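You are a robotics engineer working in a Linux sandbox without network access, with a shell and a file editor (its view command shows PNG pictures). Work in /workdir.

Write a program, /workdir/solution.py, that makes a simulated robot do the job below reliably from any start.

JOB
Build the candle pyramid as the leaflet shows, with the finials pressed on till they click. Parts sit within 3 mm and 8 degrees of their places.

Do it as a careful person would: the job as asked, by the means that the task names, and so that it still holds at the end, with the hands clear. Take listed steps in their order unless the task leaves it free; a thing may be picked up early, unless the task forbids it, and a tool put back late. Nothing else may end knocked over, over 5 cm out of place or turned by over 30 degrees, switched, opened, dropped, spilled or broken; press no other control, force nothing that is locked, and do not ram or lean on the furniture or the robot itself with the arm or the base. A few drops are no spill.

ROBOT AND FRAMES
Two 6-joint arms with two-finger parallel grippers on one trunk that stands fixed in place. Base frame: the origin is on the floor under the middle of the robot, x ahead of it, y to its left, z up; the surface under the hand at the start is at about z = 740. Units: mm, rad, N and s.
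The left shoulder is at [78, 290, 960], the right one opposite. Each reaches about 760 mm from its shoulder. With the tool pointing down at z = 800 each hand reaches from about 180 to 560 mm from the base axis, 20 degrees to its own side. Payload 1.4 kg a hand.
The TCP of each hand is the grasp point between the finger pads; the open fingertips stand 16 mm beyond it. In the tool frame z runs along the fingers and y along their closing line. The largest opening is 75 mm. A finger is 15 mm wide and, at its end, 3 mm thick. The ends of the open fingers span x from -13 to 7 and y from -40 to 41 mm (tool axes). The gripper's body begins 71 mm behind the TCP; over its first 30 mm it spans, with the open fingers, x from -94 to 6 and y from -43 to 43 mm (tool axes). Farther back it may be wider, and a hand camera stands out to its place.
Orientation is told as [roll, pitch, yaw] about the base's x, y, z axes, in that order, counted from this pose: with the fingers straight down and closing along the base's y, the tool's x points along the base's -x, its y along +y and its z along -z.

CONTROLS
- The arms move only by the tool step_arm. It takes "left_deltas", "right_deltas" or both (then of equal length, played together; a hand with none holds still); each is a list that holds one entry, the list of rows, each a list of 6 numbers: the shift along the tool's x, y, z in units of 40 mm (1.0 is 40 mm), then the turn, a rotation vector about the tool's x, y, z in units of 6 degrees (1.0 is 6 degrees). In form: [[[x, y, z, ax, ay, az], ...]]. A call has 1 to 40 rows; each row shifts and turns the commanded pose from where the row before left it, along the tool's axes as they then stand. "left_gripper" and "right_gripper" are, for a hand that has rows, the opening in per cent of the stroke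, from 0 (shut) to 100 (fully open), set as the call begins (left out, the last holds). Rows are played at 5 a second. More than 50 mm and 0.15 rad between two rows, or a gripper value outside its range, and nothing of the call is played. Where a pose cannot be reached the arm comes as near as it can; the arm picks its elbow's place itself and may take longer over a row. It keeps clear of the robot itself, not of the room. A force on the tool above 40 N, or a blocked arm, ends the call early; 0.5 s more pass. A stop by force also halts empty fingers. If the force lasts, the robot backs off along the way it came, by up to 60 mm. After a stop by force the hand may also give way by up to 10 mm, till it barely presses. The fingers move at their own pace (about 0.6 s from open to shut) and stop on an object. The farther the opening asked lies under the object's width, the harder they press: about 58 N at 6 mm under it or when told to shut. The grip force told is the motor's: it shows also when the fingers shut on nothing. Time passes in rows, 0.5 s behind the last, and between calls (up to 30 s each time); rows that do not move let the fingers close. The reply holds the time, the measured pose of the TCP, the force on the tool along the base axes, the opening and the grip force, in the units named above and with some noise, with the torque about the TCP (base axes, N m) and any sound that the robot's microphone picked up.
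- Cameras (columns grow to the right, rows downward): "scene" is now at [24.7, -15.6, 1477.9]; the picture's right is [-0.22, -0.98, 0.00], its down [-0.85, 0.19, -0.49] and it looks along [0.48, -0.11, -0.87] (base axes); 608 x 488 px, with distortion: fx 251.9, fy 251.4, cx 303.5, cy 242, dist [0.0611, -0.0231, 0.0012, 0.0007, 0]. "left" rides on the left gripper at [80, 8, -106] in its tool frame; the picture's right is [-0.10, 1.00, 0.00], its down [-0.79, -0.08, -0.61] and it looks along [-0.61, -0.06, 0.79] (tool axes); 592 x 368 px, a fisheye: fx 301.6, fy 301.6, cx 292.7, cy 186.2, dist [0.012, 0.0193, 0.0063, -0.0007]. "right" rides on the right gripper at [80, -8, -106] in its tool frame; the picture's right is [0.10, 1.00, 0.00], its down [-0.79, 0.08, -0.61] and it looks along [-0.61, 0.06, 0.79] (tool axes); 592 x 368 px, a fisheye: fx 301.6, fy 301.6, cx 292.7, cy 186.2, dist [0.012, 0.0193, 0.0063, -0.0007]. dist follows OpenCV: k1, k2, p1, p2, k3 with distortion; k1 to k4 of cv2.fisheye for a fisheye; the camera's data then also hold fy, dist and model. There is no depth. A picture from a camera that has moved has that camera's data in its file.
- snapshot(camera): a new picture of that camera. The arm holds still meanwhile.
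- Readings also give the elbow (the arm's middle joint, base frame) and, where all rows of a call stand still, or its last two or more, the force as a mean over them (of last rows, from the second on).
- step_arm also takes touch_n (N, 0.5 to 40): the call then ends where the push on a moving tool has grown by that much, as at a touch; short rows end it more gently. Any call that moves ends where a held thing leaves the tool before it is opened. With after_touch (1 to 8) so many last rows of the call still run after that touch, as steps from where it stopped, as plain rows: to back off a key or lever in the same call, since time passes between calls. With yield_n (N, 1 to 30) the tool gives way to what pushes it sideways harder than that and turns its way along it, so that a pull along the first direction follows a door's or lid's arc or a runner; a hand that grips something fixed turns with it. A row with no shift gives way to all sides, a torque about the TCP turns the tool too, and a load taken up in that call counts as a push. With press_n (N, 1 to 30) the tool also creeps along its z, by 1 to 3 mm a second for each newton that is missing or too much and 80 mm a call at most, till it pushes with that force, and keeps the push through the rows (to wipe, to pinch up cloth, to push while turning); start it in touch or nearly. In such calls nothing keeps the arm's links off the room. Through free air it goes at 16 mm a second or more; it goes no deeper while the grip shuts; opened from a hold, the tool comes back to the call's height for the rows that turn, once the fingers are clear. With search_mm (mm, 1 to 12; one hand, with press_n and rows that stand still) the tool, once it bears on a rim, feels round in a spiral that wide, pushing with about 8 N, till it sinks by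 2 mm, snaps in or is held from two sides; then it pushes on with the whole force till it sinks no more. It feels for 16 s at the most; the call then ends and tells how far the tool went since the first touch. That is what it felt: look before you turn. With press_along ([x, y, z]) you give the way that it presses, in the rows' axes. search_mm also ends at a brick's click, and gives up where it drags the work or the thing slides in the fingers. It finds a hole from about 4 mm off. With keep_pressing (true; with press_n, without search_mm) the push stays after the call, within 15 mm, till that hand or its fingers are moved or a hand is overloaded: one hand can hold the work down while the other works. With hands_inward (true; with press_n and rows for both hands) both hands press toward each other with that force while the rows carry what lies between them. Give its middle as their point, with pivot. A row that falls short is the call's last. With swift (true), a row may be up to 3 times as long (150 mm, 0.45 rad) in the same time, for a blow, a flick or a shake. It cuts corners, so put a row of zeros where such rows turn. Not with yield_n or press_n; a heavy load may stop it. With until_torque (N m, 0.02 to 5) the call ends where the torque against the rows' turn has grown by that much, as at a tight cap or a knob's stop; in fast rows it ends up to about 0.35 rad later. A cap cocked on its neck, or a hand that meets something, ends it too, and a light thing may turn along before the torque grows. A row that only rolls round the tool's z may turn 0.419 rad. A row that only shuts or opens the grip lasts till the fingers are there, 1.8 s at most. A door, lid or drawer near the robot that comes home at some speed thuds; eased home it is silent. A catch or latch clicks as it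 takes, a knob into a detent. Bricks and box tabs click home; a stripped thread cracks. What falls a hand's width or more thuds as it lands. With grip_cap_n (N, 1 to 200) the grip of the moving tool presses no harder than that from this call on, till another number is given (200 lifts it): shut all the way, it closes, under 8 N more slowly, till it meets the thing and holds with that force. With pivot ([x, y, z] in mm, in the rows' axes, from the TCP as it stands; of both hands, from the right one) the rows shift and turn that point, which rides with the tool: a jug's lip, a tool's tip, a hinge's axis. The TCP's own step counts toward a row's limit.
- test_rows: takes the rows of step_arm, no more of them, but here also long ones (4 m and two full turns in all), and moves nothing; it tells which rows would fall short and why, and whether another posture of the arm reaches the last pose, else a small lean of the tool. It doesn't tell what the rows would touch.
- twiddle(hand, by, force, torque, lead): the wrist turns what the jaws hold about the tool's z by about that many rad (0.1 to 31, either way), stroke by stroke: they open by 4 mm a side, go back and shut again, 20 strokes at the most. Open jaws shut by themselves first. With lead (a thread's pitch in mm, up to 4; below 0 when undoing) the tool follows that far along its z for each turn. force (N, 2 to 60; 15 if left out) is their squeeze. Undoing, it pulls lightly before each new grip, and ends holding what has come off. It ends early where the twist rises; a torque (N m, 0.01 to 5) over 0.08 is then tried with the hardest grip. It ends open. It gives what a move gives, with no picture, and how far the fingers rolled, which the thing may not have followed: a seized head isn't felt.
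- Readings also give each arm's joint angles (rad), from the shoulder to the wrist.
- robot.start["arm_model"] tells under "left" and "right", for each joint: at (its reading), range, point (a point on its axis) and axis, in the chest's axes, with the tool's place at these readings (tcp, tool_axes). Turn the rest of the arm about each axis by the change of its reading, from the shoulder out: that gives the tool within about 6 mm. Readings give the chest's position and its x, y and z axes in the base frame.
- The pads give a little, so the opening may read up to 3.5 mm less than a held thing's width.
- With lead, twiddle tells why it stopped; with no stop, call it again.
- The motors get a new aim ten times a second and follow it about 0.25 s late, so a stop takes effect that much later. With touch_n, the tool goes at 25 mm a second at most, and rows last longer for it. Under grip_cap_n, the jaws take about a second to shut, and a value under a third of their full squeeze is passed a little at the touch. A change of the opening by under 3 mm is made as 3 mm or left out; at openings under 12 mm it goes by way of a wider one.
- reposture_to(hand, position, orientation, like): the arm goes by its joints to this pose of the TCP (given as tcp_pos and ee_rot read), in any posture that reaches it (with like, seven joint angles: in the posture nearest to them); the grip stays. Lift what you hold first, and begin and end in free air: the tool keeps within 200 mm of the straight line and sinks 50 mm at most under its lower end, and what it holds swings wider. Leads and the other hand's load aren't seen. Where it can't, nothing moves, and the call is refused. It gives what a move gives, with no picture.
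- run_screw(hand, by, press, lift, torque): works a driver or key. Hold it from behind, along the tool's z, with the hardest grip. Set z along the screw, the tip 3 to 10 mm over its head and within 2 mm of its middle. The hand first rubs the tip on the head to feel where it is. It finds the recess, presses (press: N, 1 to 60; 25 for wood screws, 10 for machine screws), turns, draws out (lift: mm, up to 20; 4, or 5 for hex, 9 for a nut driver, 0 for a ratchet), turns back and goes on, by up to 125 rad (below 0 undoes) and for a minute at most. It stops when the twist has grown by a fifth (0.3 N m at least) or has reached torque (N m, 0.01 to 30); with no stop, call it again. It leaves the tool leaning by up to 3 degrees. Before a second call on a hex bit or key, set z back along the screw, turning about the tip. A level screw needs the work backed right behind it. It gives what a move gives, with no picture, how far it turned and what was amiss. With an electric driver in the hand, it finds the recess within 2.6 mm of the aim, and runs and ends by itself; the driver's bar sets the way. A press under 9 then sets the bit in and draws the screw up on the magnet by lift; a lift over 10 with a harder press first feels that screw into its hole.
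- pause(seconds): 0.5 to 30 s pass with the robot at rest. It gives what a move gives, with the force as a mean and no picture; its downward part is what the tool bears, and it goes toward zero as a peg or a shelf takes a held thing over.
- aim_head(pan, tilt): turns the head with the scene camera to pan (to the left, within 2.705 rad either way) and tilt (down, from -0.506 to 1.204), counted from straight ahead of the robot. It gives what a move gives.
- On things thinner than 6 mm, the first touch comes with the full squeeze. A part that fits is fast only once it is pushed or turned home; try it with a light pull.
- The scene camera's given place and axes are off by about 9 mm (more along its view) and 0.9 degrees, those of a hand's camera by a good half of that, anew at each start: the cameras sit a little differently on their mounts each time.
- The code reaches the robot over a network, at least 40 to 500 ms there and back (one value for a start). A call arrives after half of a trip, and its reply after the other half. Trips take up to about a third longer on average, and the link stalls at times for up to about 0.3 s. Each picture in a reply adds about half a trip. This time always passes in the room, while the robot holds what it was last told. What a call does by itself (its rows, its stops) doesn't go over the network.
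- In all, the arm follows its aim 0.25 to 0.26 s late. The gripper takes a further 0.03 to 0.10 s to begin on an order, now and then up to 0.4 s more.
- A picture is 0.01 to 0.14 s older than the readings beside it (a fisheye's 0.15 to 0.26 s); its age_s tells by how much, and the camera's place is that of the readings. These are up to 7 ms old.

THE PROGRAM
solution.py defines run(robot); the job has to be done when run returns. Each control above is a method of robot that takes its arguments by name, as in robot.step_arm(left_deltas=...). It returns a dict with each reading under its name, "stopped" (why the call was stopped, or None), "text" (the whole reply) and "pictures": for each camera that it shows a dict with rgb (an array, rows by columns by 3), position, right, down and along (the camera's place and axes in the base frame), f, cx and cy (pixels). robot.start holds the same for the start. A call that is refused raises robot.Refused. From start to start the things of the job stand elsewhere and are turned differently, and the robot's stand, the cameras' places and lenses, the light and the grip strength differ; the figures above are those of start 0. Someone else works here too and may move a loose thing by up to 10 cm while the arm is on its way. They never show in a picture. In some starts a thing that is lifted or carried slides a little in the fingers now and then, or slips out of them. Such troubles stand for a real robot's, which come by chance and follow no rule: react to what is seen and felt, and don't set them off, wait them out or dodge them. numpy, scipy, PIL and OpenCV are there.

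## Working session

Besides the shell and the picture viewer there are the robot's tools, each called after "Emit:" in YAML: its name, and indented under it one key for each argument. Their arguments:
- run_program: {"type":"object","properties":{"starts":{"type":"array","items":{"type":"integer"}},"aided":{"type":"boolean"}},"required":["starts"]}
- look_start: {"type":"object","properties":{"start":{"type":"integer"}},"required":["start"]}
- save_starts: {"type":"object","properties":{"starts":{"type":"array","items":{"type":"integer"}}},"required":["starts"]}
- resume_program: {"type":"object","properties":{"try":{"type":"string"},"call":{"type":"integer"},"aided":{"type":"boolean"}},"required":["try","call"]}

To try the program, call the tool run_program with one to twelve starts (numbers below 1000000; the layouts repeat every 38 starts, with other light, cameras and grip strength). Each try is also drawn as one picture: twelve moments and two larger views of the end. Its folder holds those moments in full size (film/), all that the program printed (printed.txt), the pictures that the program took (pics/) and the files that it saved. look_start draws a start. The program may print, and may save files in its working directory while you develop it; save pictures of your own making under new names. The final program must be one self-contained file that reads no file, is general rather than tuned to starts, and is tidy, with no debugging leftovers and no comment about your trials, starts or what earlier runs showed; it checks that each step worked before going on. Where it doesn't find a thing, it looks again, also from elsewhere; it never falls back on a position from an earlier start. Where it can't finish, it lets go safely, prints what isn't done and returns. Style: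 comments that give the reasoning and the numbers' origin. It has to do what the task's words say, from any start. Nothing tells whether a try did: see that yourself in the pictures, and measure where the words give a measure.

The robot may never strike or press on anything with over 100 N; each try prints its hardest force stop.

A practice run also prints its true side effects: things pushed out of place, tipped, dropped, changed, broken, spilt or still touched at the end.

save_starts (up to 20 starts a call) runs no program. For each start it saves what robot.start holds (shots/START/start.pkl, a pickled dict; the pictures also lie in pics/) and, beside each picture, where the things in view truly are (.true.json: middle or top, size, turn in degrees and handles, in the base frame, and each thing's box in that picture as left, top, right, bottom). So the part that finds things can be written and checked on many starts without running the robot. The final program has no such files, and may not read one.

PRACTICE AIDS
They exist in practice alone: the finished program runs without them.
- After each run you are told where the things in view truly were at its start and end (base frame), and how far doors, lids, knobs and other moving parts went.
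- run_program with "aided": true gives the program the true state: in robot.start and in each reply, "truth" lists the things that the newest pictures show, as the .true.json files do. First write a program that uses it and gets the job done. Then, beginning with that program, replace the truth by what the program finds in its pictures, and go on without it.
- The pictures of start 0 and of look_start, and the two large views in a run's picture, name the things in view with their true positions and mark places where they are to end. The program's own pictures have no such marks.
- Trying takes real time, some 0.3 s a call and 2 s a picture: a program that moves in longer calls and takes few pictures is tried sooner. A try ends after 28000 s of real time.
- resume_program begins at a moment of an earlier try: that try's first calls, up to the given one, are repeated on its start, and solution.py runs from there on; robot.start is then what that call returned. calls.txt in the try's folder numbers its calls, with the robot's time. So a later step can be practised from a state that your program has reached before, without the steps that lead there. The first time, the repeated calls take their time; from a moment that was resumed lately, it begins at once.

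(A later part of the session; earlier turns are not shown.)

```bash
cd /workdir && cat src/p4*
```

```text
# ---------------------------------------------------------------- arms

# Lengths and ranges follow from the robot's arm model. The joints are, in this order: swivel,
# shoulder, elbow, wrist, sideways wrist and roll, signed so that both arms are alike.
LINKS, KINK = np.array([264.0, np.hypot(60, 245), 74.0]), np.arctan2(60, 245)
TOOL = np.array([44.0, 0.0, 166.4])
# The elbow is kept bent: near straight, the least error in an aim swings it far, or flips it.
LOWEST = np.array([-2.0, -1.535, KINK + 0.3, -1.535, -1.535, -2.059])
HIGHEST = np.array([2.0, 2.059, 3.0, 1.535, 1.535, 2.059])


def slopes(angles):
    """How far upper arm, forearm and wrist link lean from straight up."""
    return np.cumsum(angles[..., 1:4], -1) - [0, KINK, 0]


def skeleton(angles):
    """The elbow and the two wrist joints, counted from the arm's root."""
    out, up = (np.cumsum(LINKS * part(slopes(angles)), -1)[..., None] for part in (np.sin, np.cos))
    return (20 + out) * level(angles[..., :1]) + up * UP


def tool_pose(angles):
    rotation = turn_z(angles[..., 0]) @ turn_y(slopes(angles)[..., 2]) @ turn_x(angles[..., 4]) @ turn_z(angles[..., 5])
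    return frame(skeleton(angles)[..., 2, :] + rotation @ TOOL, rotation)


def tool_angles(pose):
    """The inverse of tool_pose. Out of reach, the elbow comes out straight, which is past its range."""
    joint = pose[..., :3, 3] - pose[..., :3, :3] @ TOOL
    swivel = bearing(joint)
    rest = turn_z(-swivel) @ pose[..., :3, :3]
    slope = np.arctan2(rest[..., 0, 2], rest[..., 2, 2]) % (2 * np.pi)
    out = np.hypot(joint[..., 0], joint[..., 1]) - 20 - LINKS[2] * np.sin(slope)
    up = joint[..., 2] - LINKS[2] * np.cos(slope)
    bend = np.arccos(np.clip((out ** 2 + up ** 2 - LINKS[:2] @ LINKS[:2]) / (2 * LINKS[0] * LINKS[1]), -1, 1))
    shoulder = np.arctan2(out, up) - np.arctan2(LINKS[1] * np.sin(bend), LINKS[0] + LINKS[1] * np.cos(bend))
    return np.stack([swivel, shoulder, bend + KINK, slope - shoulder - bend - KINK,
                     -np.arcsin(rest[..., 1, 2].clip(-1, 1)), np.arctan2(rest[..., 1, 0], rest[..., 1, 1])], -1)


def leeway(angles):
    """How far the joints are from the ends of their ranges, at the least."""
    return np.minimum(angles - LOWEST, HIGHEST - angles).min(-1)


def weight_levers(angles):
    """About how the hand's weight loads each joint, scaled to a range of order one."""
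    sines = np.sin(slopes(angles))
    wrist = (LINKS[2] + 80 * np.cos(angles[..., 4])) * sines[..., 2]
    elbow = wrist + LINKS[1] * sines[..., 1]
    shoulder = elbow + LINKS[0] * sines[..., 0]
    sideways = np.sin(angles[..., 4]) * np.cos(slopes(angles)[..., 2])
    return np.stack([0 * wrist, (shoulder - 350) / 400, elbow / 250 - 1, wrist / 150, sideways, 0 * wrist], -1)


def between(start, end, count):
    return start + (end - start) * np.arange(1, count + 1)[:, None] / count


def strides(start, end, length, angle):
    """How many steps of at most that length and turn the tool needs between two sets of joint angles."""
    poses = tool_pose(np.linspace(start, end, 7))
    steps = twist_of(inverse(poses[:-1]) @ poses[1:]).reshape(-1, 2, 3)
    return int((6 * np.linalg.norm(steps, axis=2) / [length, angle]).max()) + 1


class Calibration:
    """What an arm's readings get wrong, as numbers in units of their usual size."""
    SIZES = np.r_[np.array([1.5, 1.5, 1.5, 4, 2.5, 3]) * DEG,   # zero of each joint
                  np.full(4, 0.7 * DEG),                        # sag of the four loaded joints
                  np.full(3, 0.001),                            # play of the wrist's joints
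                  12, 12, 5,                                    # place of the arm's root
                  sigmas(1, 3, 0.25, 0.1)]                      # the tool, where its camera sees it
    USUAL_PLAY = np.array([3.3, 0, 0, 2.2, 2.2, 1.5]) / 1000

    def __init__(self, side, numbers):
        self.numbers = numbers
        self.zeros, sag, play, root, seat = np.split(numbers * self.SIZES, [6, 10, 13, 16])
        self.sag, self.play = np.r_[0, sag, 0], self.USUAL_PLAY + np.r_[0, 0, 0, play]
        self.root, self.seat = root + [60, 300 * side, 960], twist(seat)

    def pose(self, angles):
        return shifted(tool_pose(angles + self.zeros + self.sag * weight_levers(angles)), self.root) @ self.seat

    def angles(self, pose):
        true = tool_angles(shifted(pose @ inverse(self.seat), -self.root))
        angles = true - self.zeros
        angles -= self.sag * weight_levers(angles - self.sag * weight_levers(angles))
        return np.where(true[..., 2:3] > KINK + 1e-3, angles, true)


class Stopped(Trouble):
    """The robot ended a move before its last row."""


class Arm(Node):
    """One arm. As a node it is the true pose of its tool, as well as that is known.

    A joint moves only while its aim leads it by more than its friction allows. So a joint that
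    is to move gets that lead, and one that is to stay gets too little, which locks it. What is
    read is the motor, which has play; so a locked motor is still held to a known side of its play.
    """
    STIFFNESS = np.array([80, 80, 80, 10, 10, 10]) * 1000.0     # N mm / rad, from pushes on the bench
    FRICTION = np.array([13.5, 26, 19, 22, 22, 17]) / 1000      # the usual lead at which a joint begins to move
    HOLD = np.array([0.6, 0, 0, 0.25, 0.5, 0.5])                # of the friction; weight does it for the others
    LOADED = np.array([0, 0.88, 0.7, 0.3, 0, 0])                # how friction grows with the weight's lever
    GIVE = 0.25                                                 # mm / N by which the readings sink under a push
    SCATTER = 0.6                                               # mm by which the robot misses each new aim

    def __init__(self, robot, name):
        super().__init__(np.eye(4), sigmas(2.5, 2, 0.3, 0.3))
        self.robot, self.name, self.side = robot, name, 1 if name == "left" else -1
        self.calibration = Calibration(self.side, np.zeros(len(Calibration.SIZES)))
        # The camera's nominal seat, as the robot's description gives it.
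        self.mount = frame([80, 8 * self.side, -106], turn_z((90 + 5.6 * self.side) * DEG) @ turn_x(-37.66 * DEG))
        self.fingers = [Thing(shape, np.eye(4), FIXED, self) for shape in FINGERS]
        self.hand = self.fingers + [Thing(PALM, np.eye(4), FIXED, self)]
        self.parked = np.array([0.7 * self.side, 0.1, 1.65, 1.2, 0, 0])
        self.held, self.grip_width = None, 0.0
        self.trim = np.eye(4)
        self.sense = np.ones(6)     # to which side of its play each motor is held
        # For each joint: the lead at which it rests unloaded, and the further lead that friction takes.
        self.leads = np.c_[np.zeros(6), self.FRICTION]
        self.doubt = np.tile(np.diag([0.005, 0.005]) ** 2, (6, 1, 1))
        self.read(robot.start)
        self.aim = self.motors

    def motors_in(self, reply):
        """The joint readings, sharpened with the tool's pose, which is told in finer steps."""
        told, flip = reply[self.name + "_joint angles"], -self.side
        angles = np.array([flip * told[0], told[1], told[3], told[4], flip * (told[5] - np.pi / 2), flip * told[6]])
        rotation = Rotation.from_euler("xyz", reply[self.name + "_ee_rot"]).as_matrix() @ attitude(0, 0)
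        pose = frame(np.subtract(reply[self.name + "_tcp_pos"], [60, 300 * self.side, 960]), rotation)
        misfits = twist_of(inverse(pose) @ tool_pose(angles + 1e-5 * np.eye(7, 6))) / np.repeat([0.1, 0.001], 3)
        rates = np.r_[(misfits[:6] - misfits[6]).T / 1e-5, np.eye(6) / 0.0006]
        return angles - np.linalg.lstsq(rates, np.r_[misfits[6], np.zeros(6)], rcond=None)[0]

    def read(self, reply):
        self.motors = self.motors_in(reply)
        self.opening = reply[self.name + "_opening"]
        for side, finger in zip((-1, 1), self.fingers):
            finger.local = frame([0, side * self.opening / 2, 0])
        self.local = self.pose_at(self.angles)

    @property
    def angles(self):
        return self.motors - self.calibration.play * self.sense

    def is_parked(self):
        return np.abs(self.angles - self.parked).max() < 0.1

    def pose_at(self, angles):
        pose = self.calibration.pose(angles)
        return frame(pose[..., :3, 3] + self.trim[:3, 3], self.trim[:3, :3] @ pose[..., :3, :3])

    def angles_at(self, pose):
        return self.calibration.angles(frame(pose[..., :3, 3] - self.trim[:3, 3], self.trim[:3, :3].T @ pose[..., :3, :3]))

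    def keep_trim(self):
        """Keeps what a look has changed in the tool's pose, for the moves near here."""
        plain = self.calibration.pose(self.angles)
        self.trim = frame(self.local[:3, 3] - plain[:3, 3], self.local[:3, :3] @ plain[:3, :3].T)

    def drop_trim(self):
        self.trim = np.eye(4)
        self.local = self.pose_at(self.angles)

    def rates(self, point):
        """How a point that rides with the tool moves with each joint, in mm / rad."""
        places = moved(self.pose_at(self.angles + 1e-5 * np.eye(6)), moved(inverse(self.pose), point)[None])
        return (places[:, 0] - point).T / 1e-5

    def play(self, aims, opening=None):
        """Sends aims for the joints as rows, split where a row would be over the robot's limits."""
        rows = [self.aim]
        for aim in np.clip(aims, LOWEST + 0.003, HIGHEST - 0.003):
            rows.extend(between(rows[-1], aim, strides(rows[-1], aim, 48, 0.145)))
        poses = tool_pose(np.array(rows))
        deltas = (twist_of(inverse(poses[:-1]) @ poses[1:]) / np.repeat([40, 6 * DEG], 3)).round(7)
        grip = {} if opening is None else {self.name + "_gripper": float(np.clip(opening / 0.75, 0, 100))}
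        for first in range(0, len(deltas), 40):
            reply = self.robot.step_arm(**{self.name + "_deltas": [deltas[first:first + 40].tolist()]}, **grip)
            if self.held and self.held.shape is FINIAL and re.search("snap|click", str(reply.get("heard"))):
                self.held.clicked = True
            if reply.get("heard") or reply["stopped"] or "short by" in reply["text"]: note(" HEARD", reply.get("heard"), reply["stopped"], *re.findall(r"row \d+:.*", reply["text"])[:1])  #DEV
            self.read(reply)
            self.check_rows(reply, rows[first:])
        self.aim = rows[-1]

    def check_rows(self, reply, rows):
        """Raises if the robot has not played all rows, after working out where that has left its aim."""
        short = re.search(r"row (\d+): [^;]*; short by ([\d.]+) mm and ([\d.]+) rad", reply["text"])
        if reply["stopped"] or "as far as the arm can" in reply["text"] and not short:
            self.aim = self.motors.copy()
        elif short:
            start, end = rows[int(short[1]) - 1:][:2]
            # The shortfall is told in whole millimetres and degrees.
            length = np.linalg.norm(twist_of(inverse(tool_pose(start)) @ tool_pose(end)).reshape(2, 3), axis=1) / [1, DEG]
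            self.aim = end + (start - end) * min(length @ [float(short[2]), float(short[3]) / DEG] / (length @ length + 1e-9), 1)
        else:
            return
        self.doubt[:, 0, 0] += 0.01 ** 2
        raise Stopped(f"the {self.name} arm stopped: {reply['stopped'] or 'a row fell short'}")

    def scatter(self):
        """By how much each joint misses: its share of the robot's scatter, and its own stick and slip."""
        steps = tool_angles(shifted(tool_pose(self.angles), 0.01 * np.eye(3))) - self.angles
        return np.hypot(np.linalg.norm(steps, axis=0) * self.SCATTER / 0.01, 0.0015)

    def follow(self, path, opening=None, learn=True):
        """Moves the joints through a path, a row to each point. Contact would spoil the learning."""
        start = here = self.angles
        if leeway(np.array(path)).min() < min(leeway(start), 0) - 0.01:
            raise Trouble(f"the {self.name} arm does not reach")
        if self.held and self.held.clicked and np.any(path != start):
            raise Trouble(f"the {self.held.shape.name} has snapped on early")
        rest, hold, way, aims = self.leads[:, 0], self.HOLD * self.sense, np.zeros(6), []
        for goal in path:
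            way = np.where(np.abs(goal - here) > 0.001, np.sign(goal - here), way)
            here = np.where(way * (goal - here) > 0, goal, here)
            friction = self.leads[:, 1] * self.loading(here)
            if not aims:
                # A first row takes up the play and most of the friction, so that all joints set off together.
                aims.append(start + rest + friction * np.where(way, 0.75 * way, hold))
            aims.append(here + rest + friction * np.where(way, way, hold))
        self.play(aims + [aims[-1], here + rest + friction * hold], opening)
        self.doubt += np.diag([0.002, 0.003]) ** 2 * (np.abs(here - start).max() + 0.03)
        if learn:
            self.learn(aims[-1], way * self.loading(here))

    def loading(self, angles):
        return 1 + self.LOADED * weight_levers(angles)

    def learn(self, aim, way):
        """A Kalman step on the leads of the joints that have just been sent that way."""
        scatter = self.scatter()
        for joint in np.flatnonzero(way):
            rate = np.array([1, way[joint]])
            spread = np.sqrt(rate @ self.doubt[joint] @ rate + scatter[joint] ** 2)
            gain = self.doubt[joint] @ rate / spread ** 2
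            error = np.clip(aim[joint] - self.angles[joint] - rate @ self.leads[joint], -3 * spread, 3 * spread)
            self.doubt[joint] -= np.outer(gain, rate @ self.doubt[joint])
            if way[joint] * self.HOLD[joint] * self.sense[joint] < 0 < way[joint] * error:
                # Falling short says nothing of the friction here: with too much of it, the hold pulls the joint back.
                gain = np.array([gain @ rate, 0])
            self.leads[joint] += gain * error
        self.leads[:, 1] = self.leads[:, 1].clip(0.35 * self.FRICTION, 2 * self.FRICTION)

    def sweep(self, goal, opening=None):
        """Moves briskly to a set of joint angles. There the motors are held the way they bear the hand's weight."""
        start = self.angles
        heights = moved(tool_pose(goal + self.calibration.zeros + 1e-3 * np.eye(7, 6)), np.array([[-25, 0, -100]]))[:, 0, 2]
        self.sense = np.where(heights[:6] > heights[6] - 1e-9, 1, -1)
        shares = np.cumsum([0.35, 0.7] + [1] * max(strides(start, goal, 36, 0.11) - 2, 0) + [0.65, 0.3, 0.1])
        self.follow(start + (goal - start) * shares[:, None] / shares[-1], opening)

    def glide(self, goal, stride=10.0, **options):
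        """Moves the tool in a straight line, by that many mm a row, and eases in at the end."""
        step = twist_of(inverse(self.pose) @ goal)
        shares = np.cumsum([1] * int(max(np.linalg.norm(step[:3]) / stride, np.linalg.norm(step[3:]) / 0.05)) + [0.7, 0.3])
        path = self.angles_at(self.pose @ np.array([twist(step * share / shares[-1]) for share in shares]))
        # A joint with hardly any way to go would stray farther than that, so it stays locked.
        self.follow(np.where(np.abs(path - self.angles).max(0) < 0.004, self.angles, path), **options)

    def settle(self, goal, point, within, along=1.3, askew=1.2 * DEG):
        """Nudges the tool till a point that rides with it is within so many mm of where the goal puts it.

        Along the shoulder's arc it may be off by more, since the shoulder is what lowers it in the end.
        """
        point, boost, leads, misses = moved(inverse(self.pose), point), np.zeros(6), self.leads.copy(), []
        for attempt in range(14):
            miss = moved(goal, point) - moved(self.pose, point)
            tilt = turn_vector(self.pose[:3, :3] @ goal[:3, :3].T)
            misses.append(miss)
            if attempt > 2 and np.linalg.norm(miss) > 3 + 2 * np.ptp(misses[-4:], axis=0).max():
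                self.leads = leads
                raise Trouble(f"something is in the {self.name} hand's way")
            if attempt < 8 and (np.linalg.norm(tilt) > 1.3 * askew or np.linalg.norm(miss) > 6):
                self.follow(between(self.angles, self.angles_at(goal), 3))
                continue
            # The more nudges have missed, the likelier the next one makes it worse.
            arc, enough = unit(self.rates(moved(self.pose, point))[:, 1]), within * (1 + (attempt / 10) ** 3)
            if np.linalg.norm(np.cross(miss, arc)) < enough and abs(miss @ arc) < max(enough, along):
                break
            step, before = self.nudge(goal, moved(self.pose, point), within, along, askew), self.angles
            self.follow(between(before, before + step + np.sign(step) * boost, 2))
            boost = np.where(np.abs(self.angles - before) < 0.0007, boost + 0.0008, 0) * (step != 0)
        note("    settle", attempt, miss, tilt / DEG)  #DEV
        if np.linalg.norm(moved(goal, point) - moved(self.pose, point)) > 6:
            raise Trouble(f"the {self.name} arm does not get to where it is sent")

    def nudge(self, goal, point, within, along, askew):
        """The step of the shoulder and two more joints that mends the miss with the least scatter and tilt."""
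        miss, rates = moved(goal @ inverse(self.pose), point) - point, self.rates(point)
        tilt, arc = turn_vector(self.pose[:3, :3] @ goal[:3, :3].T), unit(rates[:, 1])
        axes = turn_vector(self.pose_at(self.angles + 1e-5 * np.eye(6))[:, :3, :3] @ self.pose[:3, :3].T) / 1e-5
        levers = np.linalg.norm(np.cross(rates.T, arc), axis=1)
        scatter, choices = self.scatter() * np.hypot(levers, 0.3 * arc @ rates), []
        for pair in itertools.combinations((0, 2, 3, 4, 5), 2):
            step = np.zeros(6)
            step[[1, *pair]] = np.linalg.lstsq(rates[:, [1, *pair]], miss, rcond=1e-6)[0]
            step[np.abs(step) * levers < 0.6 * within] = 0
            rest = (miss - rates @ step) @ arc
            step[1] = rest / np.linalg.norm(rates[:, 1])
            cost = (scatter[step != 0] ** 2).sum() + ((miss - rates @ step) ** 2).sum()
            cost += (np.linalg.norm(tilt + step @ axes) / askew) ** 4 + 100 * (leeway(self.angles + step) < 0)
            step[1] *= abs(rest) > 0.7 * along
            choices.append((cost, np.sign(step) * np.maximum(np.abs(step), 0.0011)))
        return min(choices, key=lambda choice: choice[0])[1]

    def dip(self, depth, point):
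        """Lowers the point by the shoulder alone, since one joint cannot stray from its arc."""
        self.follow(between(self.angles, self.angles - np.eye(6)[1] * depth / self.rates(point)[2, 1], 3), learn=False)

    def relax(self):
        self.follow([self.angles], learn=False)

    def grip(self, opening):
        self.play([self.aim] * 4, opening)

    def push(self, force, point, stir=0.0):
        """Pushes down at a point with that force, through the joints' stiffness.

        A small sideways force that goes round once helps a peg off the chamfer that it rests on.
        """
        forces = np.r_[stir * level(np.arange(8 * (stir > 0)) * 45 * DEG), np.zeros((1, 3))] - force * UP
        leads = forces @ self.rates(point) / self.STIFFNESS
        friction = self.leads[:, 1] * self.loading(self.angles)
        aims = self.motors + self.leads[:, 0] + leads + np.clip(leads, -friction, friction)
        self.play(np.r_[between(self.aim, aims[0], 4), aims[1:]])
```

```bash
cd /workdir && cat src/p7*
```

```text
# ---------------------------------------------------------------- handling

# A held part's slack in the tool's axes. The pads leave it least along and about their own plane.
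GRIPPED = np.array([1.0, 0.3, 1.0, 0.5 * DEG, 1.5 * DEG, 0.5 * DEG])
AIM = 0.65  # how well a part is lined up before it goes down; the chamfers catch nearly twice that


class Seat(Thing):
    """A place for a part. Its mouths are the heights over it at which the part has to find a hole or a pin."""

    def __init__(self, shape, parent, local, mouths=()):
        super().__init__(shape, local, FIXED, parent)
        self.mouths, self.lift = mouths, max(mouths, default=0) + 22
        self.holds, self.rest = None, 0.0 if mouths else np.inf     # the grasps here, the cost of the way on

    def find_holds(self, arms, relief):
        self.holds = Holds(arms, self, relief, RELEASE_ROOM if self.mouths else PICK_ROOM, max(self.lift, HOVER), False)
        return self.holds

    def tool(self, part, height):
        """The tool's pose that has the held part so high over the seat."""
        return shifted(self.pose @ inverse(part.local), height * UP)

    def offset(self, part):
        return part.place - self.place

    def has(self, part, within):
        x, y, z = part.middle - self.middle     # it cannot be too low, so that is mostly the look's error
        return np.linalg.norm([x, y, max(z, -0.4 * z)]) < within and tilt_of(part.pose) < 2 * within * DEG

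    def keep(self, part):
        """Counts the part as built in here."""
        part.hang(self.parent, part.pose, SEATED)
        part.foot = self.local[:3, 3]
        part.reseat()


class Handler(Bench):
    """Looks at parts, picks them up and puts them into their seats."""

    def other(self, arm):
        return self.arms[arm is self.arms[0]]

    def relief(self, without=(), besides=()):
        things = [thing for thing in self.things if thing not in without and thing.parent not in self.arms]
        return Relief([*things, *besides], self.clutter)

    def unease(self, tools):
        """A cost for tool poses within some 30 degrees of one that had trouble, so that a new try differs."""
        return sum(4 * (np.linalg.norm((tools - pose)[..., 3], axis=-1) < 70)
                   * np.exp(-((tools - pose)[..., :3] ** 2).sum((-1, -2)) / 0.6) for pose in self.mishaps)

    def way(self, arm, goal):
        """The way up, across and down to a set of joint angles, and how near it comes to the other arm."""
        way = over_the_top(arm, goal, self.relief())
        return way, distance_between(arm, np.vstack(way), self.other(arm))

    def travel(self, arm, goal, opening=None):
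        (up, across, down), distance = self.way(arm, goal)
        if distance < 12 and distance < distance_between(arm, arm.angles, self.other(arm)) - 3:
            raise Trouble("the arms are in each other's way")
        if len(up) > 1:
            arm.follow(up[1:])
        arm.drop_trim()
        arm.sweep(down[0], opening)
        if len(down) > 1:
            arm.settle(arm.pose_at(down[0]), arm.place, 2.0)
            arm.follow(down[1:])
        self.check_hold(arm)

    def park(self, arm):
        """Parks the arm, after the other one if that has the freer way."""
        other = self.other(arm)
        if not arm.is_parked():
            distance = self.way(arm, arm.parked)[1]
            if distance < 30 and not other.is_parked() and self.way(other, other.parked)[1] > distance:
                self.travel(other, other.parked)
            self.travel(arm, arm.parked)

    def check_hold(self, arm):
        if arm.held and arm.opening < arm.grip_width - 3:
            name, arm.held = arm.held.shape.name, None
            self.things = [thing for thing in self.things if thing.parent is not arm]
            raise Changed(f"the {name} has left the fingers")

    def look(self, arms, subjects, wary=False):
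        """Measures the subjects, and the large things near them, in a new picture of each of the arms.

        It gives the quality of each subject in each picture, or nan where it is hidden. A wary
        look also makes sure that those large things have not been moved.
        """
        views = self.views = [View(self.picture(arm.name), arm.mount, FIXED, arm) for arm in arms]
        self.check_hold(arms[0])
        near = sorted((thing for thing in self.large() if thing not in subjects),
                      key=lambda thing: np.linalg.norm(thing.middle - subjects[0].middle))
        pairs = []
        for arm, view in zip(arms, views):
            view.screen_with(arm.hand + self.other(arm).hand + [Thing(WRIST, self.other(arm).pose, FIXED)])
            shown = [thing for thing in near[:3] if visible(view, thing, self.things) > 0.3][:2]
            pairs += [(view, thing) for thing in shown + [part for part in subjects if visible(view, part, self.things) > 0.05]]
        slacks = {thing: thing.slack for subject in subjects for thing in subject.chain()
                  if thing in self.things and thing.foot is None}
        for doubt in (1, 3, 10):
            # A part may have slid in the fingers or on the bench, so a poor fit gets a wider search.
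            for thing in self.things:
                thing.reseat()
            for thing, slack in slacks.items():
                thing.slack = slack * (doubt if thing is arms[0].held else min(doubt, 3))
            fits = dict(zip(pairs, measure(pairs, self.things)))
            for thing, slack in slacks.items():
                thing.slack = slack
            qualities = np.array([[fits[view, thing].quality if (view, thing) in fits and fits[view, thing].count >= Fit.FEWEST
                                   else np.nan for view in views] for thing in subjects])
            if not (qualities < GOOD).any() or doubt > 1 and ((qualities[-1] > GOOD).any() or not arms[0].held):
                break
        seen(self, views, fits, subjects)  #DEV
        for arm in arms:
            arm.keep_trim()
        for (_, thing), fit in fits.items() if wary else ():
            if thing not in subjects and fit.share > 0.4 and fit.quality < 0.7 * GOOD:
                raise Changed(f"the {thing.shape.name} is not where it was seen")
        return qualities

    def see(self, arms, part, landmarks=()):
        """Measures a part against some landmarks, of which one at least has to show."""
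        good = (self.look(arms, [*landmarks, self.whole(part)]) > GOOD).any(1)
        if not good[-1] or landmarks and not good[:-1].any():
            raise Trouble(f"the {(landmarks[0] if good[-1] else part).shape.name} is not where it was expected")

    def landmarks(self, seat):
        """What shows where a seat is: the pyramid as a whole, then the parts that the new one has to meet."""
        mates = self.all({CROWN: PILLAR, FINIAL: CROWN, SHAFT: TURNTABLE}.get(seat.shape))
        return [self.whole(thing) for thing in dict.fromkeys([self.one(BASE), *mates, seat.parent])]

    def identify(self, arm, part):
        """Makes sure from close by that the part lies as it was thought to. Small ones are easily mistaken."""
        middle, axis = part.middle, part.pose[:3, 2]
        quality, pose = np.nan_to_num(self.look([arm], [part], wary=True)[0, 0]), part.pose
        self.things.remove(part)
        if part.shape.is_small or quality < GOOD:
            trials = [self.try_pose(part.shape, guess, self.views, 1.0) for guess in guesses(part.shape, pose, part.shape.rests())]
            quality, pose = max([(quality + 0.05, pose)] + trials, key=lambda trial: trial[0])
        if quality < GOOD + 0.05:
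            self.mirages.append(middle)
            raise Changed(f"the {part.shape.name} is not where it was seen")
        part.hang(part.parent, pose, part.slack)
        self.things.append(part)
        if np.linalg.norm(part.middle - middle) > 8 or pose[:3, 2] @ axis < np.cos(15 * DEG):
            raise Trouble(f"the {part.shape.name} lies otherwise than it seemed")

    def grasp(self, arm, part, tool, opening, width):
        """Grips the part with the tool at that pose, as it is relative to the part."""
        offset, axis = shifted(tool, -part.middle), part.pose[:3, 2]
        self.park(self.other(arm))
        self.travel(arm, arm.angles_at(shifted(tool, HOVER * UP)), opening)
        if any(thing.parent is part for thing in self.things):
            self.see([arm], part)
        else:
            self.identify(arm, part)

        def goal(height):
            swing = wrapped(bearing(part.pose[:3, 2]) - bearing(axis)) * (axis[2] < 0.6)
            return frame(part.middle + height * UP, turn_z(swing)) @ offset

        arm.settle(goal(HOVER), arm.place, 2.0)
        arm.glide(goal(0.5))
        # In the shade between the fingers a dark part shows only faintly.
        if not self.look([arm], [self.whole(part)])[0, 0] > 0.6 * GOOD:
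            raise Trouble(f"the {part.shape.name} is not between the fingers")
        arm.settle(goal(0), arm.place, 1.2)
        note("   at grasp", arm.place - goal(0)[:3, 3])  #DEV
        arm.grip(0)
        note("   opening", arm.opening, width, twist_of(inverse(arm.pose) @ part.pose)[:3])  #DEV
        if not width - 5.5 < arm.opening < width + 2:
            shut = arm.opening
            arm.grip(opening)
            raise Trouble(f"the fingers shut to {shut:.0f} mm on the {part.shape.name}")

    def take(self, arm, part, crossing):
        """Counts the gripped part as held. The pads have turned it straight about the point between them."""
        local = inverse(arm.pose) @ part.pose
        crossing, axis = moved(local, crossing), local[:3, 2]
        straight = unit(axis * ([0, 1, 0] if abs(axis[1]) > 0.75 else [1, 0, 1]))
        local = frame(crossing * [1, 0, 1], turn_between(axis, straight)) @ shifted(local, -crossing)
        part.hang(arm, arm.pose @ local, GRIPPED)
        arm.held, arm.grip_width = part, arm.opening

    def lift(self, arm):
        arm.glide(shifted(arm.pose, 30 * UP), 6.0, learn=False)
        self.see([arm], arm.held)

    def observe(self, worker, seat, point):
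        """Brings the other hand to where it best sees what the worker's own camera cannot: how far off the point is."""
        arm, relief = self.other(worker), self.relief()
        angles = viewpoints(arm, point)
        angles = angles[body_gaps(arm, angles, hand_points(75)[::12]) > 40]
        angles = np.vstack([some[relief.gaps(arm_points(arm, some), below=22.0) >= 20] for some in np.array_split(angles, 8)])
        eyes = moved(arm.pose_at(angles), arm.mount[None, :3, 3])[:, 0]
        own = unit(point - moved(worker.pose, arm.mount[:3, 3]))
        merits = np.linalg.norm(np.cross(unit(point - eyes), own), axis=1) / (np.linalg.norm(point - eyes, axis=1) + 100)
        merits /= 1 + self.unease(arm.pose_at(angles)) / 4
        mates = self.all(PILLAR) if seat.shape is CROWN else [seat.parent]
        blocking = [thing for thing in self.things if thing not in (worker.held, *mates)]
        blocking += worker.hand + [Thing(WRIST, worker.pose, FIXED)]
        near = [np.vstack([moved(thing.pose, thing.shape.skin) for thing in things]) for things in ([worker.held], mates)]
        near = [points[np.argsort(np.linalg.norm(points - point, axis=1))[:len(points) // 2:len(points) // 40]] for points in near]
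        checked = np.zeros(len(merits), bool)
        while len(merits) and merits.max() > 0:
            best = merits.argmax()
            if checked[best]:
                way = np.vstack(over_the_top(arm, angles[best], relief))
                if distance_between(arm, way, worker) > 45:
                    note("   observer", eyes[best] - point, merits[best] * 300, len(merits), checked.sum())  #DEV
                    self.travel(arm, angles[best], 75)
                    return [worker, arm]
                merits[best] = 0
            elif distance_between(arm, angles[best], worker, seat.offset(worker.held)[2]) > 45:
                same = np.linalg.norm(eyes - eyes[best], axis=1) < 1
                merits[same] *= (unhidden(near[0], eyes[best], blocking + mates)
                                 * (0.2 + unhidden(near[1], eyes[best], blocking + [worker.held])) / 1.2)
                checked |= same
            else:
                merits[best] = 0
        return [worker]

    def place(self, arm, seat):
        """Brings the held part into the seat, but for a last bit that it slides by itself. Gives the arms that watch."""
        part, arms = arm.held, [arm]
        # A shaft that was taken anew may still be through the crown.
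        mouths = [mouth for mouth in seat.mouths if mouth < seat.offset(part)[2] + 20 or np.hypot(*seat.offset(part)[:2]) > 10]
        if len(mouths) == len(seat.mouths):
            self.travel(arm, arm.angles_at(seat.tool(part, seat.lift)))
            arm.settle(seat.tool(part, seat.lift), part.place, 2.0)
        if seat.parent:
            arms = self.observe(arm, seat, seat.place + (np.mean(mouths or 10) + 5) * UP)
            self.see(arms, part, self.landmarks(seat))
        else:
            self.look(arms, [part])
        if not mouths:
            arm.settle(seat.tool(part, seat.lift), part.place, 1.0)
            arm.glide(seat.tool(part, -2), 5.0, learn=False)
        for mouth in mouths:
            if not any(self.enter(arms, seat, mouth) for _ in range(4)):
                raise Trouble(f"the {part.shape.name} does not go in")
        if seat.offset(part)[2] > 4.5 and part.shape not in (TREE, PILLAR, FINIAL, SHAFT):
            step = arm.nudge(seat.tool(part, 1), part.place, 1.0, 0, 1.5 * DEG)
            arm.follow(between(arm.angles, arm.angles + step, 4), learn=False)
            note("   lowered", seat.offset(part))  #DEV
        return arms

    def enter(self, arms, seat, mouth):
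        """Lines the held part up over a mouth and dips it in. If it meets the rim, it is raised again."""
        arm, part = arms[0], arms[0].held
        if np.isinf(pose_costs(arm, seat.tool(part, 1)[None], self.relief(), arm.opening + 2, 0, 0)[0]):
            raise Trouble(f"the {part.shape.name} has slid in the fingers")
        # The crown meets four tenons at once and the shaft two holes, so these two have to be straighter.
        askew = (0.5 if part.shape in (CROWN, SHAFT) else 1.2) * DEG
        if seat.offset(part)[2] > mouth + 11:
            arm.settle(seat.tool(part, seat.offset(part)[2]), part.place, 2.0, askew=askew)
            arm.glide(seat.tool(part, mouth + 6), 6.0)
        # At its second mouth the shaft is led by the first, where nudges would mostly bind it.
        led = mouth < seat.mouths[0]
        for attempt in range(3 if led else 6):
            arc = arm.rates(part.place)[:, 1]
            if attempt or not led:
                arm.settle(shifted(seat.tool(part, mouth), 5 * arc / arc[2]), part.place, (0.65 + led) * AIM, 2.5, askew)
            self.see(arms, part, self.landmarks(seat))
            arc, over = arm.rates(part.place)[:, 1], seat.offset(part)[2] - mouth
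            miss = np.hypot(*(seat.offset(part) - arc / arc[2] * over)[:2])
            tilt = turn_vector(part.pose[:3, :3] @ seat.pose[:3, :3].T) * [1, 1, part.shape is CROWN]
            note("   miss", (seat.offset(part) - arc / arc[2] * over)[:2], "h", over, tilt / DEG)  #DEV
            if miss < (1 + led) * AIM and 0.5 < over < 9 and np.linalg.norm(tilt) < (1.5 + led) * askew:
                break
        if miss > 2.5 * (1 + led) * AIM or over > 12 or np.linalg.norm(tilt) > 3 * DEG:
            return False
        for _ in range(2):
            if seat.offset(part)[2] > mouth - 2:
                arm.dip(seat.offset(part)[2] - mouth + 4, part.place)
                note("   dipped", seat.offset(part) - mouth * UP)  #DEV
        self.look(arms, [*self.landmarks(seat), part])
        note("   seen", seat.offset(part) - mouth * UP)  #DEV
        depth, aside = mouth - seat.offset(part)[2], np.hypot(*seat.offset(part)[:2])
        # The turntable tips under a tree before its peg is far in.
        deep = depth > 1.5 and aside < (min(1 + 0.4 * depth, 3) if part.shape is TREE else 3)
        caught = depth > 0.7 and aside < (2 if led or part.shape in (PILLAR, CANDLE) else 1) * AIM
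        if (deep or caught) and (part.shape is not PILLAR or self.press(arm, seat)):
            return True
        arm.glide(shifted(arm.pose, (mouth + 7 - seat.offset(part)[2]) * UP), 4.0, learn=False)
        return False

    def press(self, arm, seat):
        """Presses the held part down ever harder, and tells whether that has worked.

        A finial has to click, a candle has to reach the bottom, and a pillar has to be so far in that it cannot topple.
        """
        part, home = arm.held, False
        for force in (3, 6, 9) if part.shape is PILLAR else range(4, 41, 4):
            try:
                arm.push(force, part.place, 2.0 * (force < 10 and part.shape is not FINIAL))
            except Stopped:
                break
            note("   push", force, seat.offset(part))  #DEV
            height = seat.offset(part)[2] + Arm.GIVE * force
            home = {PILLAR: height < 7, CANDLE: force >= 12 and height < 1}.get(part.shape, part.clicked)
            if home:
                break
        arm.relax()
        return home or part.clicked

    def release(self, arm):
        arm.held = None
        arm.relax()
        arm.grip(arm.opening + 2 + RELEASE_ROOM)
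        arm.follow(ascent(arm, arm.angles, self.relief(), 3)[1:])
```

```bash
cd /workdir && cat src/p8*
```

```text
# ---------------------------------------------------------------- the job

# The leaflet's steps after the base: the part, what carries it, where on that its foot goes, and the mouths.
STEPS = [(TURNTABLE, BASE, [23.2 * UP], [7.8]),
         (TREE, TURNTABLE, TREE_HOLES - 7.4 * UP, [7.2]),
         (PILLAR, BASE, PILLAR_HOLES - 12 * UP, [12]),
         (CANDLE, BASE, CUPS, [10.5]),
         (CROWN, BASE, [130 * UP], [17]),
         (FINIAL, PILLAR, [131 * UP], [8]),
         (SHAFT, CROWN, [-100 * UP], [125, 20]),
         (WHEEL, SHAFT, [148.6 * UP], [13.4])]
TIGHT = CANDLE, FINIAL
REGRASP = 5.0       # the cost of setting a part down and taking it anew
AWKWARD = 7.0       # a grasp that costs more is worth avoiding
HOPELESS = 25.0     # what it counts to have no grasp at all


def seats_on(things, step):
    shape, carrier, feet, mouths = step
    seats = [Seat(shape, thing, frame(foot), mouths) for thing in things if thing.shape is carrier for foot in feet]
    return sorted(seats, key=lambda seat: -seat.place[0])   # far ones first, while the way to them is free


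def pyramid_on(base, steps):
    """The base with the seats of all parts that these steps put on it."""
    things = [base]
    for step in steps:
        things += seats_on(things, step)
    return things


def is_tippy(thing):
    return thing.shape in (TREE, PILLAR, SHAFT) and not tilt_of(thing.pose)


def carried(things, way):
    return [Thing(thing.shape, way @ thing.pose, FIXED) for thing in things]


def swept(parts, base, way):
    """The parts that the base would brush on that move."""
    centres = np.linspace(base.place, moved(way, base.place), 5)[:, :2]
    gaps = [cKDTree(moved(part.pose, part.shape.skin)[:, :2]).query(centres)[0] - BASE.radius for part in parts]
    return [part for part, gap in zip(parts, gaps) if gap.min() < min(gap[0] - 0.5, 11)]


class Builder(Handler):
    site = np.zeros(3)  # where the base was last found to stand well
    ready_for = None    # the number of the step that the bench was last made ready for

    def build(self):
        if not self.things:  #DEV-
            self.get_to_know()
            checkpoint(self, "survey")  #DEV
        for _ in range(40):     # twice the number of parts, since some may have to be set again
            if not self.persist():
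                return
        raise Trouble("parts keep coming off")

    def advance(self, thorough):
        """Sets the next part in the leaflet's order and tells whether there was one. If not, the hands go clear."""
        for number, step in enumerate(STEPS):
            if self.open_seats(step):
                if any(arm.held and arm.held.shape is not step[0] for arm in self.arms):
                    self.deliver(self.places_aside())
                if thorough and not any(arm.held for arm in self.arms):
                    self.prepare(number)
                self.fill(self.open_seats(step)[0])
                checkpoint(self, step[0].name)  #DEV
                return True
        self.back_off(True)
        return False

    def prepare(self, number):
        if np.linalg.norm(self.one(BASE).place - self.site) > 15:
            self.set_base(number)
        elif number != self.ready_for:
            self.clear_behind(number)
        self.site = self.one(BASE).place
        if number != self.ready_for and STEPS[number][0] is PILLAR:
            self.square_turntable()
        self.ready_for = number

    def get_to_know(self):
        """Surveys the bench, and looks again from elsewhere while that fails or a part is missing."""
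        for pan in (0, 0.25, -0.25):
            try:
                self.survey(pan)
                break
            except Trouble as trouble:
                print(f"Trouble: {trouble}.")
        else:
            raise Trouble("the kit cannot be made out")
        for _ in range(2):
            if any(len(self.all(shape)) < count for shape, count in COUNTS.items() if shape is not LEAFLET):
                self.take_stock()

    def persist(self):
        """Advances by one part, and after trouble tries anew. The last tries leave out what only prepares."""
        for attempt in range(9):
            try:
                return self.advance(attempt < 5)
            except Trouble as trouble:
                print(f"Trouble: {trouble}.")
                note("TROUBLE", trouble); trouble_hook(self)  #DEV
                self.recover(isinstance(trouble, Changed), attempt % 3 == 2)
        raise Trouble("too many tries have failed")

    def recover(self, changed, afresh):
        """Backs off, and takes stock if the bench has changed. To begin afresh, it also empties the hands."""
        for arm in self.arms:
            if not arm.is_parked():
                self.mishaps.append(arm.pose)
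                arm.doubt += np.diag([0.004, 0.004]) ** 2   # a contact may have taught it wrong leads
        for attempt in range(4):
            try:
                self.back_off(afresh and attempt < 2)
            except Trouble as trouble:
                print(f"Trouble: {trouble}.")
                note("TROUBLE2", trouble)  #DEV
                changed = True
            if all(arm.is_parked() for arm in self.arms):
                return self.take_stock() if changed or afresh else None
        raise Trouble("an arm cannot get clear")

    def back_off(self, emptied):
        for arm in sorted(self.arms, key=lambda arm: (arm.held is not None, -arm.opening)):
            if arm.held and arm.held.clicked:
                seats = [seat for step in STEPS if step[0] is arm.held.shape for seat in seats_on(self.things, step)]
                self.finish([arm], min(seats, key=lambda seat: np.linalg.norm(seat.offset(arm.held))))
            if arm.held and emptied and self.best_place(self.places_aside())[0] < np.inf:
                self.deliver(self.places_aside())
            self.park(arm)

    def places_aside(self):
        """Where the held part can be put down."""
        stations = [station for arm in self.arms if arm.held for station in self.stations_for(arm.held.shape, self.relief())]
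        for station in stations:
            station.rest = REGRASP * is_tippy(station)
        return stations

    def open_seats(self, step):
        self.one(step[1])
        return [seat for seat in seats_on(self.things, step)
                if not any(part.parent is seat.parent and seat.has(part, 5) for part in self.all(seat.shape))]

    def loose(self, shape):
        return [part for part in self.all(shape) if part.parent is None]

    def pick_cost(self, part, relief):
        return Holds(self.arms, part, relief).costs.min()

    def set_base(self, number):
        """Slides and turns the base by one of its cups, if need be, so that all seats and all parts can be got at."""
        base = self.one(BASE)
        group = [base] + [thing for thing in self.things if base in thing.chain()[1:]]
        for _ in range(7):  # the cup turns a little in the grip, and parts may have to be moved in between
            parts = [part for shape in (FINIAL, TREE, TURNTABLE, CROWN, WHEEL) for part in self.loose(shape)]
            move = self.plan_base(group, parts, number)
            blocking = swept(parts, base, move[0]) if move else []
            if blocking:
                self.move_aside(blocking[0], *carried([base], move[0]))
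                continue
            if move:
                self.drag(group, *move)
            if not (self.clear_behind(number) or move):
                return

    def plan_base(self, group, parts, number):
        """The best move for the base, if any is worth while. The parts can be taken out of its way."""
        base, small = group[0], sorted((part for part in parts if part.shape.is_small), key=lambda part: -part.middle[0])
        now = {part: self.pick_cost(part, self.relief([part])) for part in parts}
        at_best = {part: np.clip(self.pick_cost(part, self.relief([*group, part])), AWKWARD, 3 * HOPELESS) for part in small}

        def cost(way, limit):
            there, gone = Thing(BASE, way @ base.pose, FIXED), swept(parts, base, way)
            total = sum(2 * REGRASP + now[part] for part in gone)
            for part in small:
                if total < limit and part not in gone and np.linalg.norm(part.middle - there.middle) < 250:
                    then = self.pick_cost(part, self.relief([*group, *gone, part], [there]))
                    total += np.clip(then, at_best[part], 3 * HOPELESS) - at_best[part]
            return total + self.hardest_seat(there, number, limit - total)

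        shifts = [np.zeros(3)] + [length * level(way * DEG) for length in (20, 40, 60, 85, 115) for way in range(90, 271, 30)]
        cups = [Thing(CUP, frame(cup), FIXED, base) for cup in CUPS]
        return self.plan_slide(group, cups, shifts, range(-42, 43, 14), cost, parts)

    def shift_rack(self, part):
        """Makes room for a part by sliding the long rack, by less than what would count as out of place."""
        for rack in self.all(LONG_RACK):
            riders = [shaft for shaft in self.loose(SHAFT) if LONG_RACK.distance(moved(inverse(rack.pose), shaft.place[None]))[0] < 1]
            home, group = self.homes.setdefault(rack, rack.place), [rack, *riders, *self.all(SLEEVE)]
            shifts = [home - rack.place + length * level(way * DEG) for length in (25, 40) for way in range(0, 360, 45)]
            bars = [Thing(BAR, frame([0, y, 0], turn_z(90 * DEG)), FIXED, rack) for y in (-30, 0, 30)]
            move = self.plan_slide(group, bars, shifts, [0],
                                   lambda way, limit: self.pick_cost(part, self.relief([part, *group], carried(group, way))))
            if move:
                self.drag(group, *move)

    def square_turntable(self):
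        """Turns the turntable back by one of its trees, since setting them may have spun it."""
        turntable, trees = self.one(TURNTABLE), self.all(TREE)
        for _ in range(3):
            spin = -wrapped(bearing(turntable.local[:3, 0]), 90 * DEG) / DEG
            note("SPIN", spin)  #DEV
            move = abs(spin) > 3 and self.plan_slide([turntable, *trees], trees, [np.zeros(3)], [spin],
                                                     lambda way, limit: HOPELESS * np.allclose(way, np.eye(4)))
            if not move:
                return
            self.drag([turntable, *trees], *move)

    def plan_slide(self, group, handles, shifts, spins, cost, movable=()):
        """The move of a thing, with what stands in it, that lowers the cost most for the least effort, if one does."""
        thing, fixed, others, whole = group[0], self.relief([*group, *movable]), self.relief(group), self.relief()
        holds = [Holds(self.arms, handle, whole, picking=False) for handle in handles]
        tools, openings = np.reshape([each.tools for each in holds], (-1, 4, 4)), np.ravel([each.openings for each in holds])
        moves = [(1 + np.linalg.norm(shift) / 70 + (spin / 35) ** 2, shift, spin * DEG) for shift in shifts for spin in spins]
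        least, best = cost(np.eye(4), np.inf), None
        for effort, shift, spin in sorted(moves, key=lambda move: move[0]):
            shares = np.linspace(0, 1, 5)
            ways = frame(thing.place + shares[:, None] * shift, turn_z(shares * spin)) @ frame(-thing.place)
            gaps = fixed.gaps(moved(ways @ thing.pose, thing.shape.skin), below=-1.0)
            if effort + 1.5 > least or gaps.min() < min(gaps[0], 11):
                continue
            total = effort + cost(ways[-1], least - effort)
            if total < least:
                drags = np.stack([each.costs for each in holds], 1).reshape(2, -1)
                for (arm, each), way in itertools.product(zip(self.arms, drags), ways[2::2]):
                    each[each < np.inf] += pose_costs(arm, way @ tools[each < np.inf], others, openings.max())
                if drags.min() < np.inf:
                    which, grasp = np.unravel_index(drags.argmin(), drags.shape)
                    least, best = total, (ways[-1], self.arms[which], tools[grasp], openings[grasp])
                    note("  base move", thing.shape.name, shift, spin / DEG, total - effort, drags.min())  #DEV
        return best

    def drag(self, group, way, arm, tool, opening):
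        thing, slack = group[0], group[0].slack
        self.grasp(arm, thing, tool, opening, opening - PICK_ROOM)
        try:
            arm.glide(way @ arm.pose, 5.0, learn=False)
        finally:
            for each in group:
                if each.parent not in group:
                    each.hang(each.parent, way @ each.pose, each.slack)
            self.release(arm)
        thing.slack = slack * [4, 4, 1, 1, 1, 3]
        self.see([arm], thing)
        thing.slack = slack
        note("  base now", thing.place, bearing(thing.local[:3, 0]) / DEG)  #DEV

    def foresee(self, base, number, without=(), besides=()):
        """The relief as it will be when the step of that number begins."""
        used = [BASE] + [step[0] for step in STEPS[:number]]
        return self.relief([*without, *(thing for thing in self.things if thing.shape in used or thing.foot is not None)],
                           [*besides, *pyramid_on(base, STEPS[:number])])

    def hardest_seat(self, base, now, limit):
        """The cost of the hardest seat from this step on, on a base in that place, or any cost over the limit."""
        worst = 0.0
        for number in (3, 5, 1, 2, 6, 7):   # the likeliest to be hard come first
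            if number >= now and worst < min(limit, HOPELESS):
                relief = self.foresee(base, number)
                for seat in seats_on(pyramid_on(base, STEPS[:number]), STEPS[number]):
                    if worst < min(limit, HOPELESS):
                        worst = max(worst, seat.find_holds(self.arms, relief).costs.min())
        return min(worst, HOPELESS)

    def clear_behind(self, now):
        """Brings parts of later steps out from where the growing pyramid would shut them in; tells whether there were any."""
        base, cleared = self.one(BASE), False
        for number, step in list(enumerate(STEPS))[now + 1:]:
            for part in self.loose(step[0]):
                cost = self.pick_cost(part, self.foresee(base, number + 1, self.all(step[0])))
                if cost > AWKWARD and self.pick_cost(part, self.relief([part])) < cost - REGRASP:
                    self.move_aside(part, base)
                    cleared = True
        return cleared

    def move_aside(self, part, base):
        """Puts the part where it can be got at when its turn comes, with the pyramid growing on that base."""
        number = [step[0] for step in STEPS].index(part.shape)
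        seat = seats_on(pyramid_on(base, STEPS[:number]), STEPS[number])[-1]
        seat.find_holds(self.arms, self.foresee(base, number))
        stations = self.stations(seat, self.relief([part], pyramid_on(base, STEPS[:number + 1])))
        note("CLEAR", part.shape.name, part.middle.round())  #DEV
        self.lift(self.fetch(*self.best_pick([part], stations)[1:]))
        self.deliver(stations)

    def fill(self, seat):
        """Brings a part to the seat, by way of places on the bench if no one grasp will do."""
        for _ in range(5):
            relief, places = self.relief(), [seat]
            stuck = [part for part in self.loose(seat.shape) if seat.has(part, 30)]
            seat.find_holds(self.arms, self.relief(stuck))
            if stuck and seat.shape in TIGHT and np.hypot(*seat.offset(stuck[0])[:2]) < 4 and tilt_of(stuck[0].pose) < 12 * DEG:
                # It has found its way in. Lifting a finial from here could pull its pillar out.
                if self.finish([self.fetch(*self.best_pick(stuck, places)[1:])], seat):
                    return
                continue
            if not any(arm.held for arm in self.arms):
                parts = stuck or self.loose(seat.shape)
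                if parts and all(self.pick_cost(part, self.relief([part])) > 2 * AWKWARD for part in parts):
                    self.shift_rack(parts[0])
                    relief = self.relief()
                cost, *pick = self.best_pick(parts, places)
                if cost > seat.holds.costs.min() + REGRASP + 4:
                    places += self.stations(seat, relief)
                    cost, *pick = self.best_pick(parts, places)
                note("FETCH", seat.shape.name, "for", seat.place, "cost", cost)  #DEV
                self.lift(self.fetch(*pick))
            if len(places) == 1 and self.best_place(places)[0] > seat.holds.costs.min() + 3 * REGRASP:
                places += self.stations(seat, relief)
            if self.deliver(places):
                return
        raise Trouble(f"the {seat.shape.name} does not come to sit")

    def stations(self, seat, relief):
        """Free places on the bench, each with the cost of getting a part from there to the seat."""
        stations = self.stations_for(seat.shape, relief)
        for station in stations:
            station.find_holds(self.arms, relief)
        for _ in range(3):
            onward = np.min([place.holds.least + place.rest for place in [seat] + stations], 0)
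            for station in stations:
                station.rest = REGRASP * (1 + 3 * is_tippy(station)) + (station.holds.costs + onward).min()
        return stations

    def stations_for(self, shape, relief):
        turns = turn_z(np.arange(0, 360, 45) * DEG)
        stations = [Seat(shape, None, frame(spot, spin) @ rest) for rest in shape.rests()
                    for spot in self.free_spots(relief, min(shape.reach, np.inf if tilt_of(rest) else shape.radius + 20) + 10)
                    for spin in (turns if tilt_of(rest) else turns[:1])]
        if shape is TREE:
            # A hand that has taken a lying tree meets the bench before the tree is upright. But a
            # candle cup takes the tree's foot at a slant, and there it can be taken anew.
            stations += [Seat(TREE, self.one(BASE), frame(cup + 10 * UP, spin @ turn_y(20 * DEG)) @ frame(-5 * UP))
                         for cup in CUPS for spin in turns]
        return stations

    def free_spots(self, relief, radius):
        """The roomiest spots within easy reach of the left arm, of the right one and of both."""
        heights = relief.layers[0][tuple(np.moveaxis(GRID[..., :2] - relief.CORNER, -1, 0).astype(int))]
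        bench = ndimage.binary_fill_holes(ndimage.binary_closing(self.bare, iterations=3))
        room, headroom = (GRID_STEP * ndimage.distance_transform_edt(free) for free in (bench & (heights == 0), heights < 60))
        stretch = [(np.abs(np.linalg.norm((GRID - arm.calibration.root)[..., :2], axis=2) - 390) - 40).clip(0) for arm in self.arms]
        merits, spots = np.where(room > radius, room.clip(None, radius + 35) + 0.3 * headroom.clip(None, 160), -np.inf), []
        for penalty in [np.maximum(*stretch), *stretch] * 2:
            if merits.max() > -np.inf:
                spots.append(GRID.reshape(-1, 3)[np.argmax(merits - 0.5 * penalty)])
                merits[np.linalg.norm(GRID - spots[-1], axis=2) < 80] = -np.inf
        return spots

    def best_pick(self, parts, places):
        """The cheapest way to take one of the parts to one of the places."""
        picks = [(np.inf, None, None, None)]
        onward = np.min([place.holds.least + place.rest for place in places] or [np.inf], 0)
        for part in parts:
            holds = Holds(self.arms, part, self.relief([part]))
            costs = holds.costs + onward + self.unease(holds.tools)
            picks.append((costs.min(), part, holds, np.unravel_index(costs.argmin(), costs.shape)))
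        return min(picks, key=lambda pick: pick[0])

    def fetch(self, part, holds, choice):
        if part is None:
            raise Trouble("no part for this step can be got at")
        arm = self.arms[choice[0]]
        note("  pick", part.middle, "tilt %.0f" % (tilt_of(part.pose) / DEG), arm.name, holds.costs[choice], holds.tools[choice[1:]][:3, 2])  #DEV
        self.grasp(arm, part, holds.tools[choice[1:]], holds.openings[choice[1:]], GRASPS[part.shape].widths[choice[1]])
        self.take(arm, part, GRASPS[part.shape].crossings[choice[1]])
        return arm

    def best_place(self, places):
        """The cheapest of the places for the part as it sits in the hand, with the spin to give it there."""
        arm, relief, choices = self.arms[self.arms[0].held is None], self.relief(), [(np.inf, None, None, None)]
        for place in places:
            spins = SPINS[::9] if GRASPS[place.shape].keyed else SPINS
            tools = place.pose @ spins @ inverse(arm.held.local)
            costs = np.minimum(*(pose_costs(arm, tools, relief, arm.opening + 2 + RELEASE_ROOM, place.lift, reserve)
                                 + 4 * (1 - reserve) for reserve in (0, 1)))
            costs += place.rest + self.unease(tools) + 25 * tools[:, 2, 1] ** 2
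            choices.append((costs.min(), arm, place, spins[costs.argmin()]))
        return min(choices, key=lambda choice: choice[0])

    def deliver(self, places):
        """Puts the held part down in the best of the places; tells whether it now sits in the pyramid."""
        cost, arm, seat, spin = self.best_place(places)
        if np.isinf(cost):
            raise Trouble("there is no place for the part as it is held")
        note("  deliver", "SEAT" if seat.mouths else "station", seat.middle, cost - seat.rest, (seat.pose @ spin @ inverse(arm.held.local))[:3, 2])  #DEV
        seat = Seat(seat.shape, seat.parent, seat.local @ spin, seat.mouths)
        return self.finish(self.place(arm, seat), seat)

    def finish(self, arms, seat):
        """Presses the held part home if it is a tight one, lets go of it and looks whether it sits."""
        arm, part = arms[0], arms[0].held
        home = not seat.mouths or part.shape not in TIGHT or part.clicked or self.press(arm, seat)
        part.hang(None, seat.pose, sigmas(1, 2.5, 1.5, 1) if seat.mouths else sigmas(2.5, 2, 10, 1) if seat.parent else STANDING)
        if part.clicked:
            seat.keep(part)
        self.release(arm)
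        if seat.parent:
            self.see(arms, part, self.landmarks(seat))
            note("RESULT", part.middle - seat.middle, tilt_of(part.pose) / DEG)  #DEV
            if seat.mouths and seat.has(part, 2.5 if home else 1.2):
                seat.keep(part)
            if self.fallen():
                raise Changed("a part of the pyramid does not show")
        self.park(self.other(arm))
        return part.parent is not None
```

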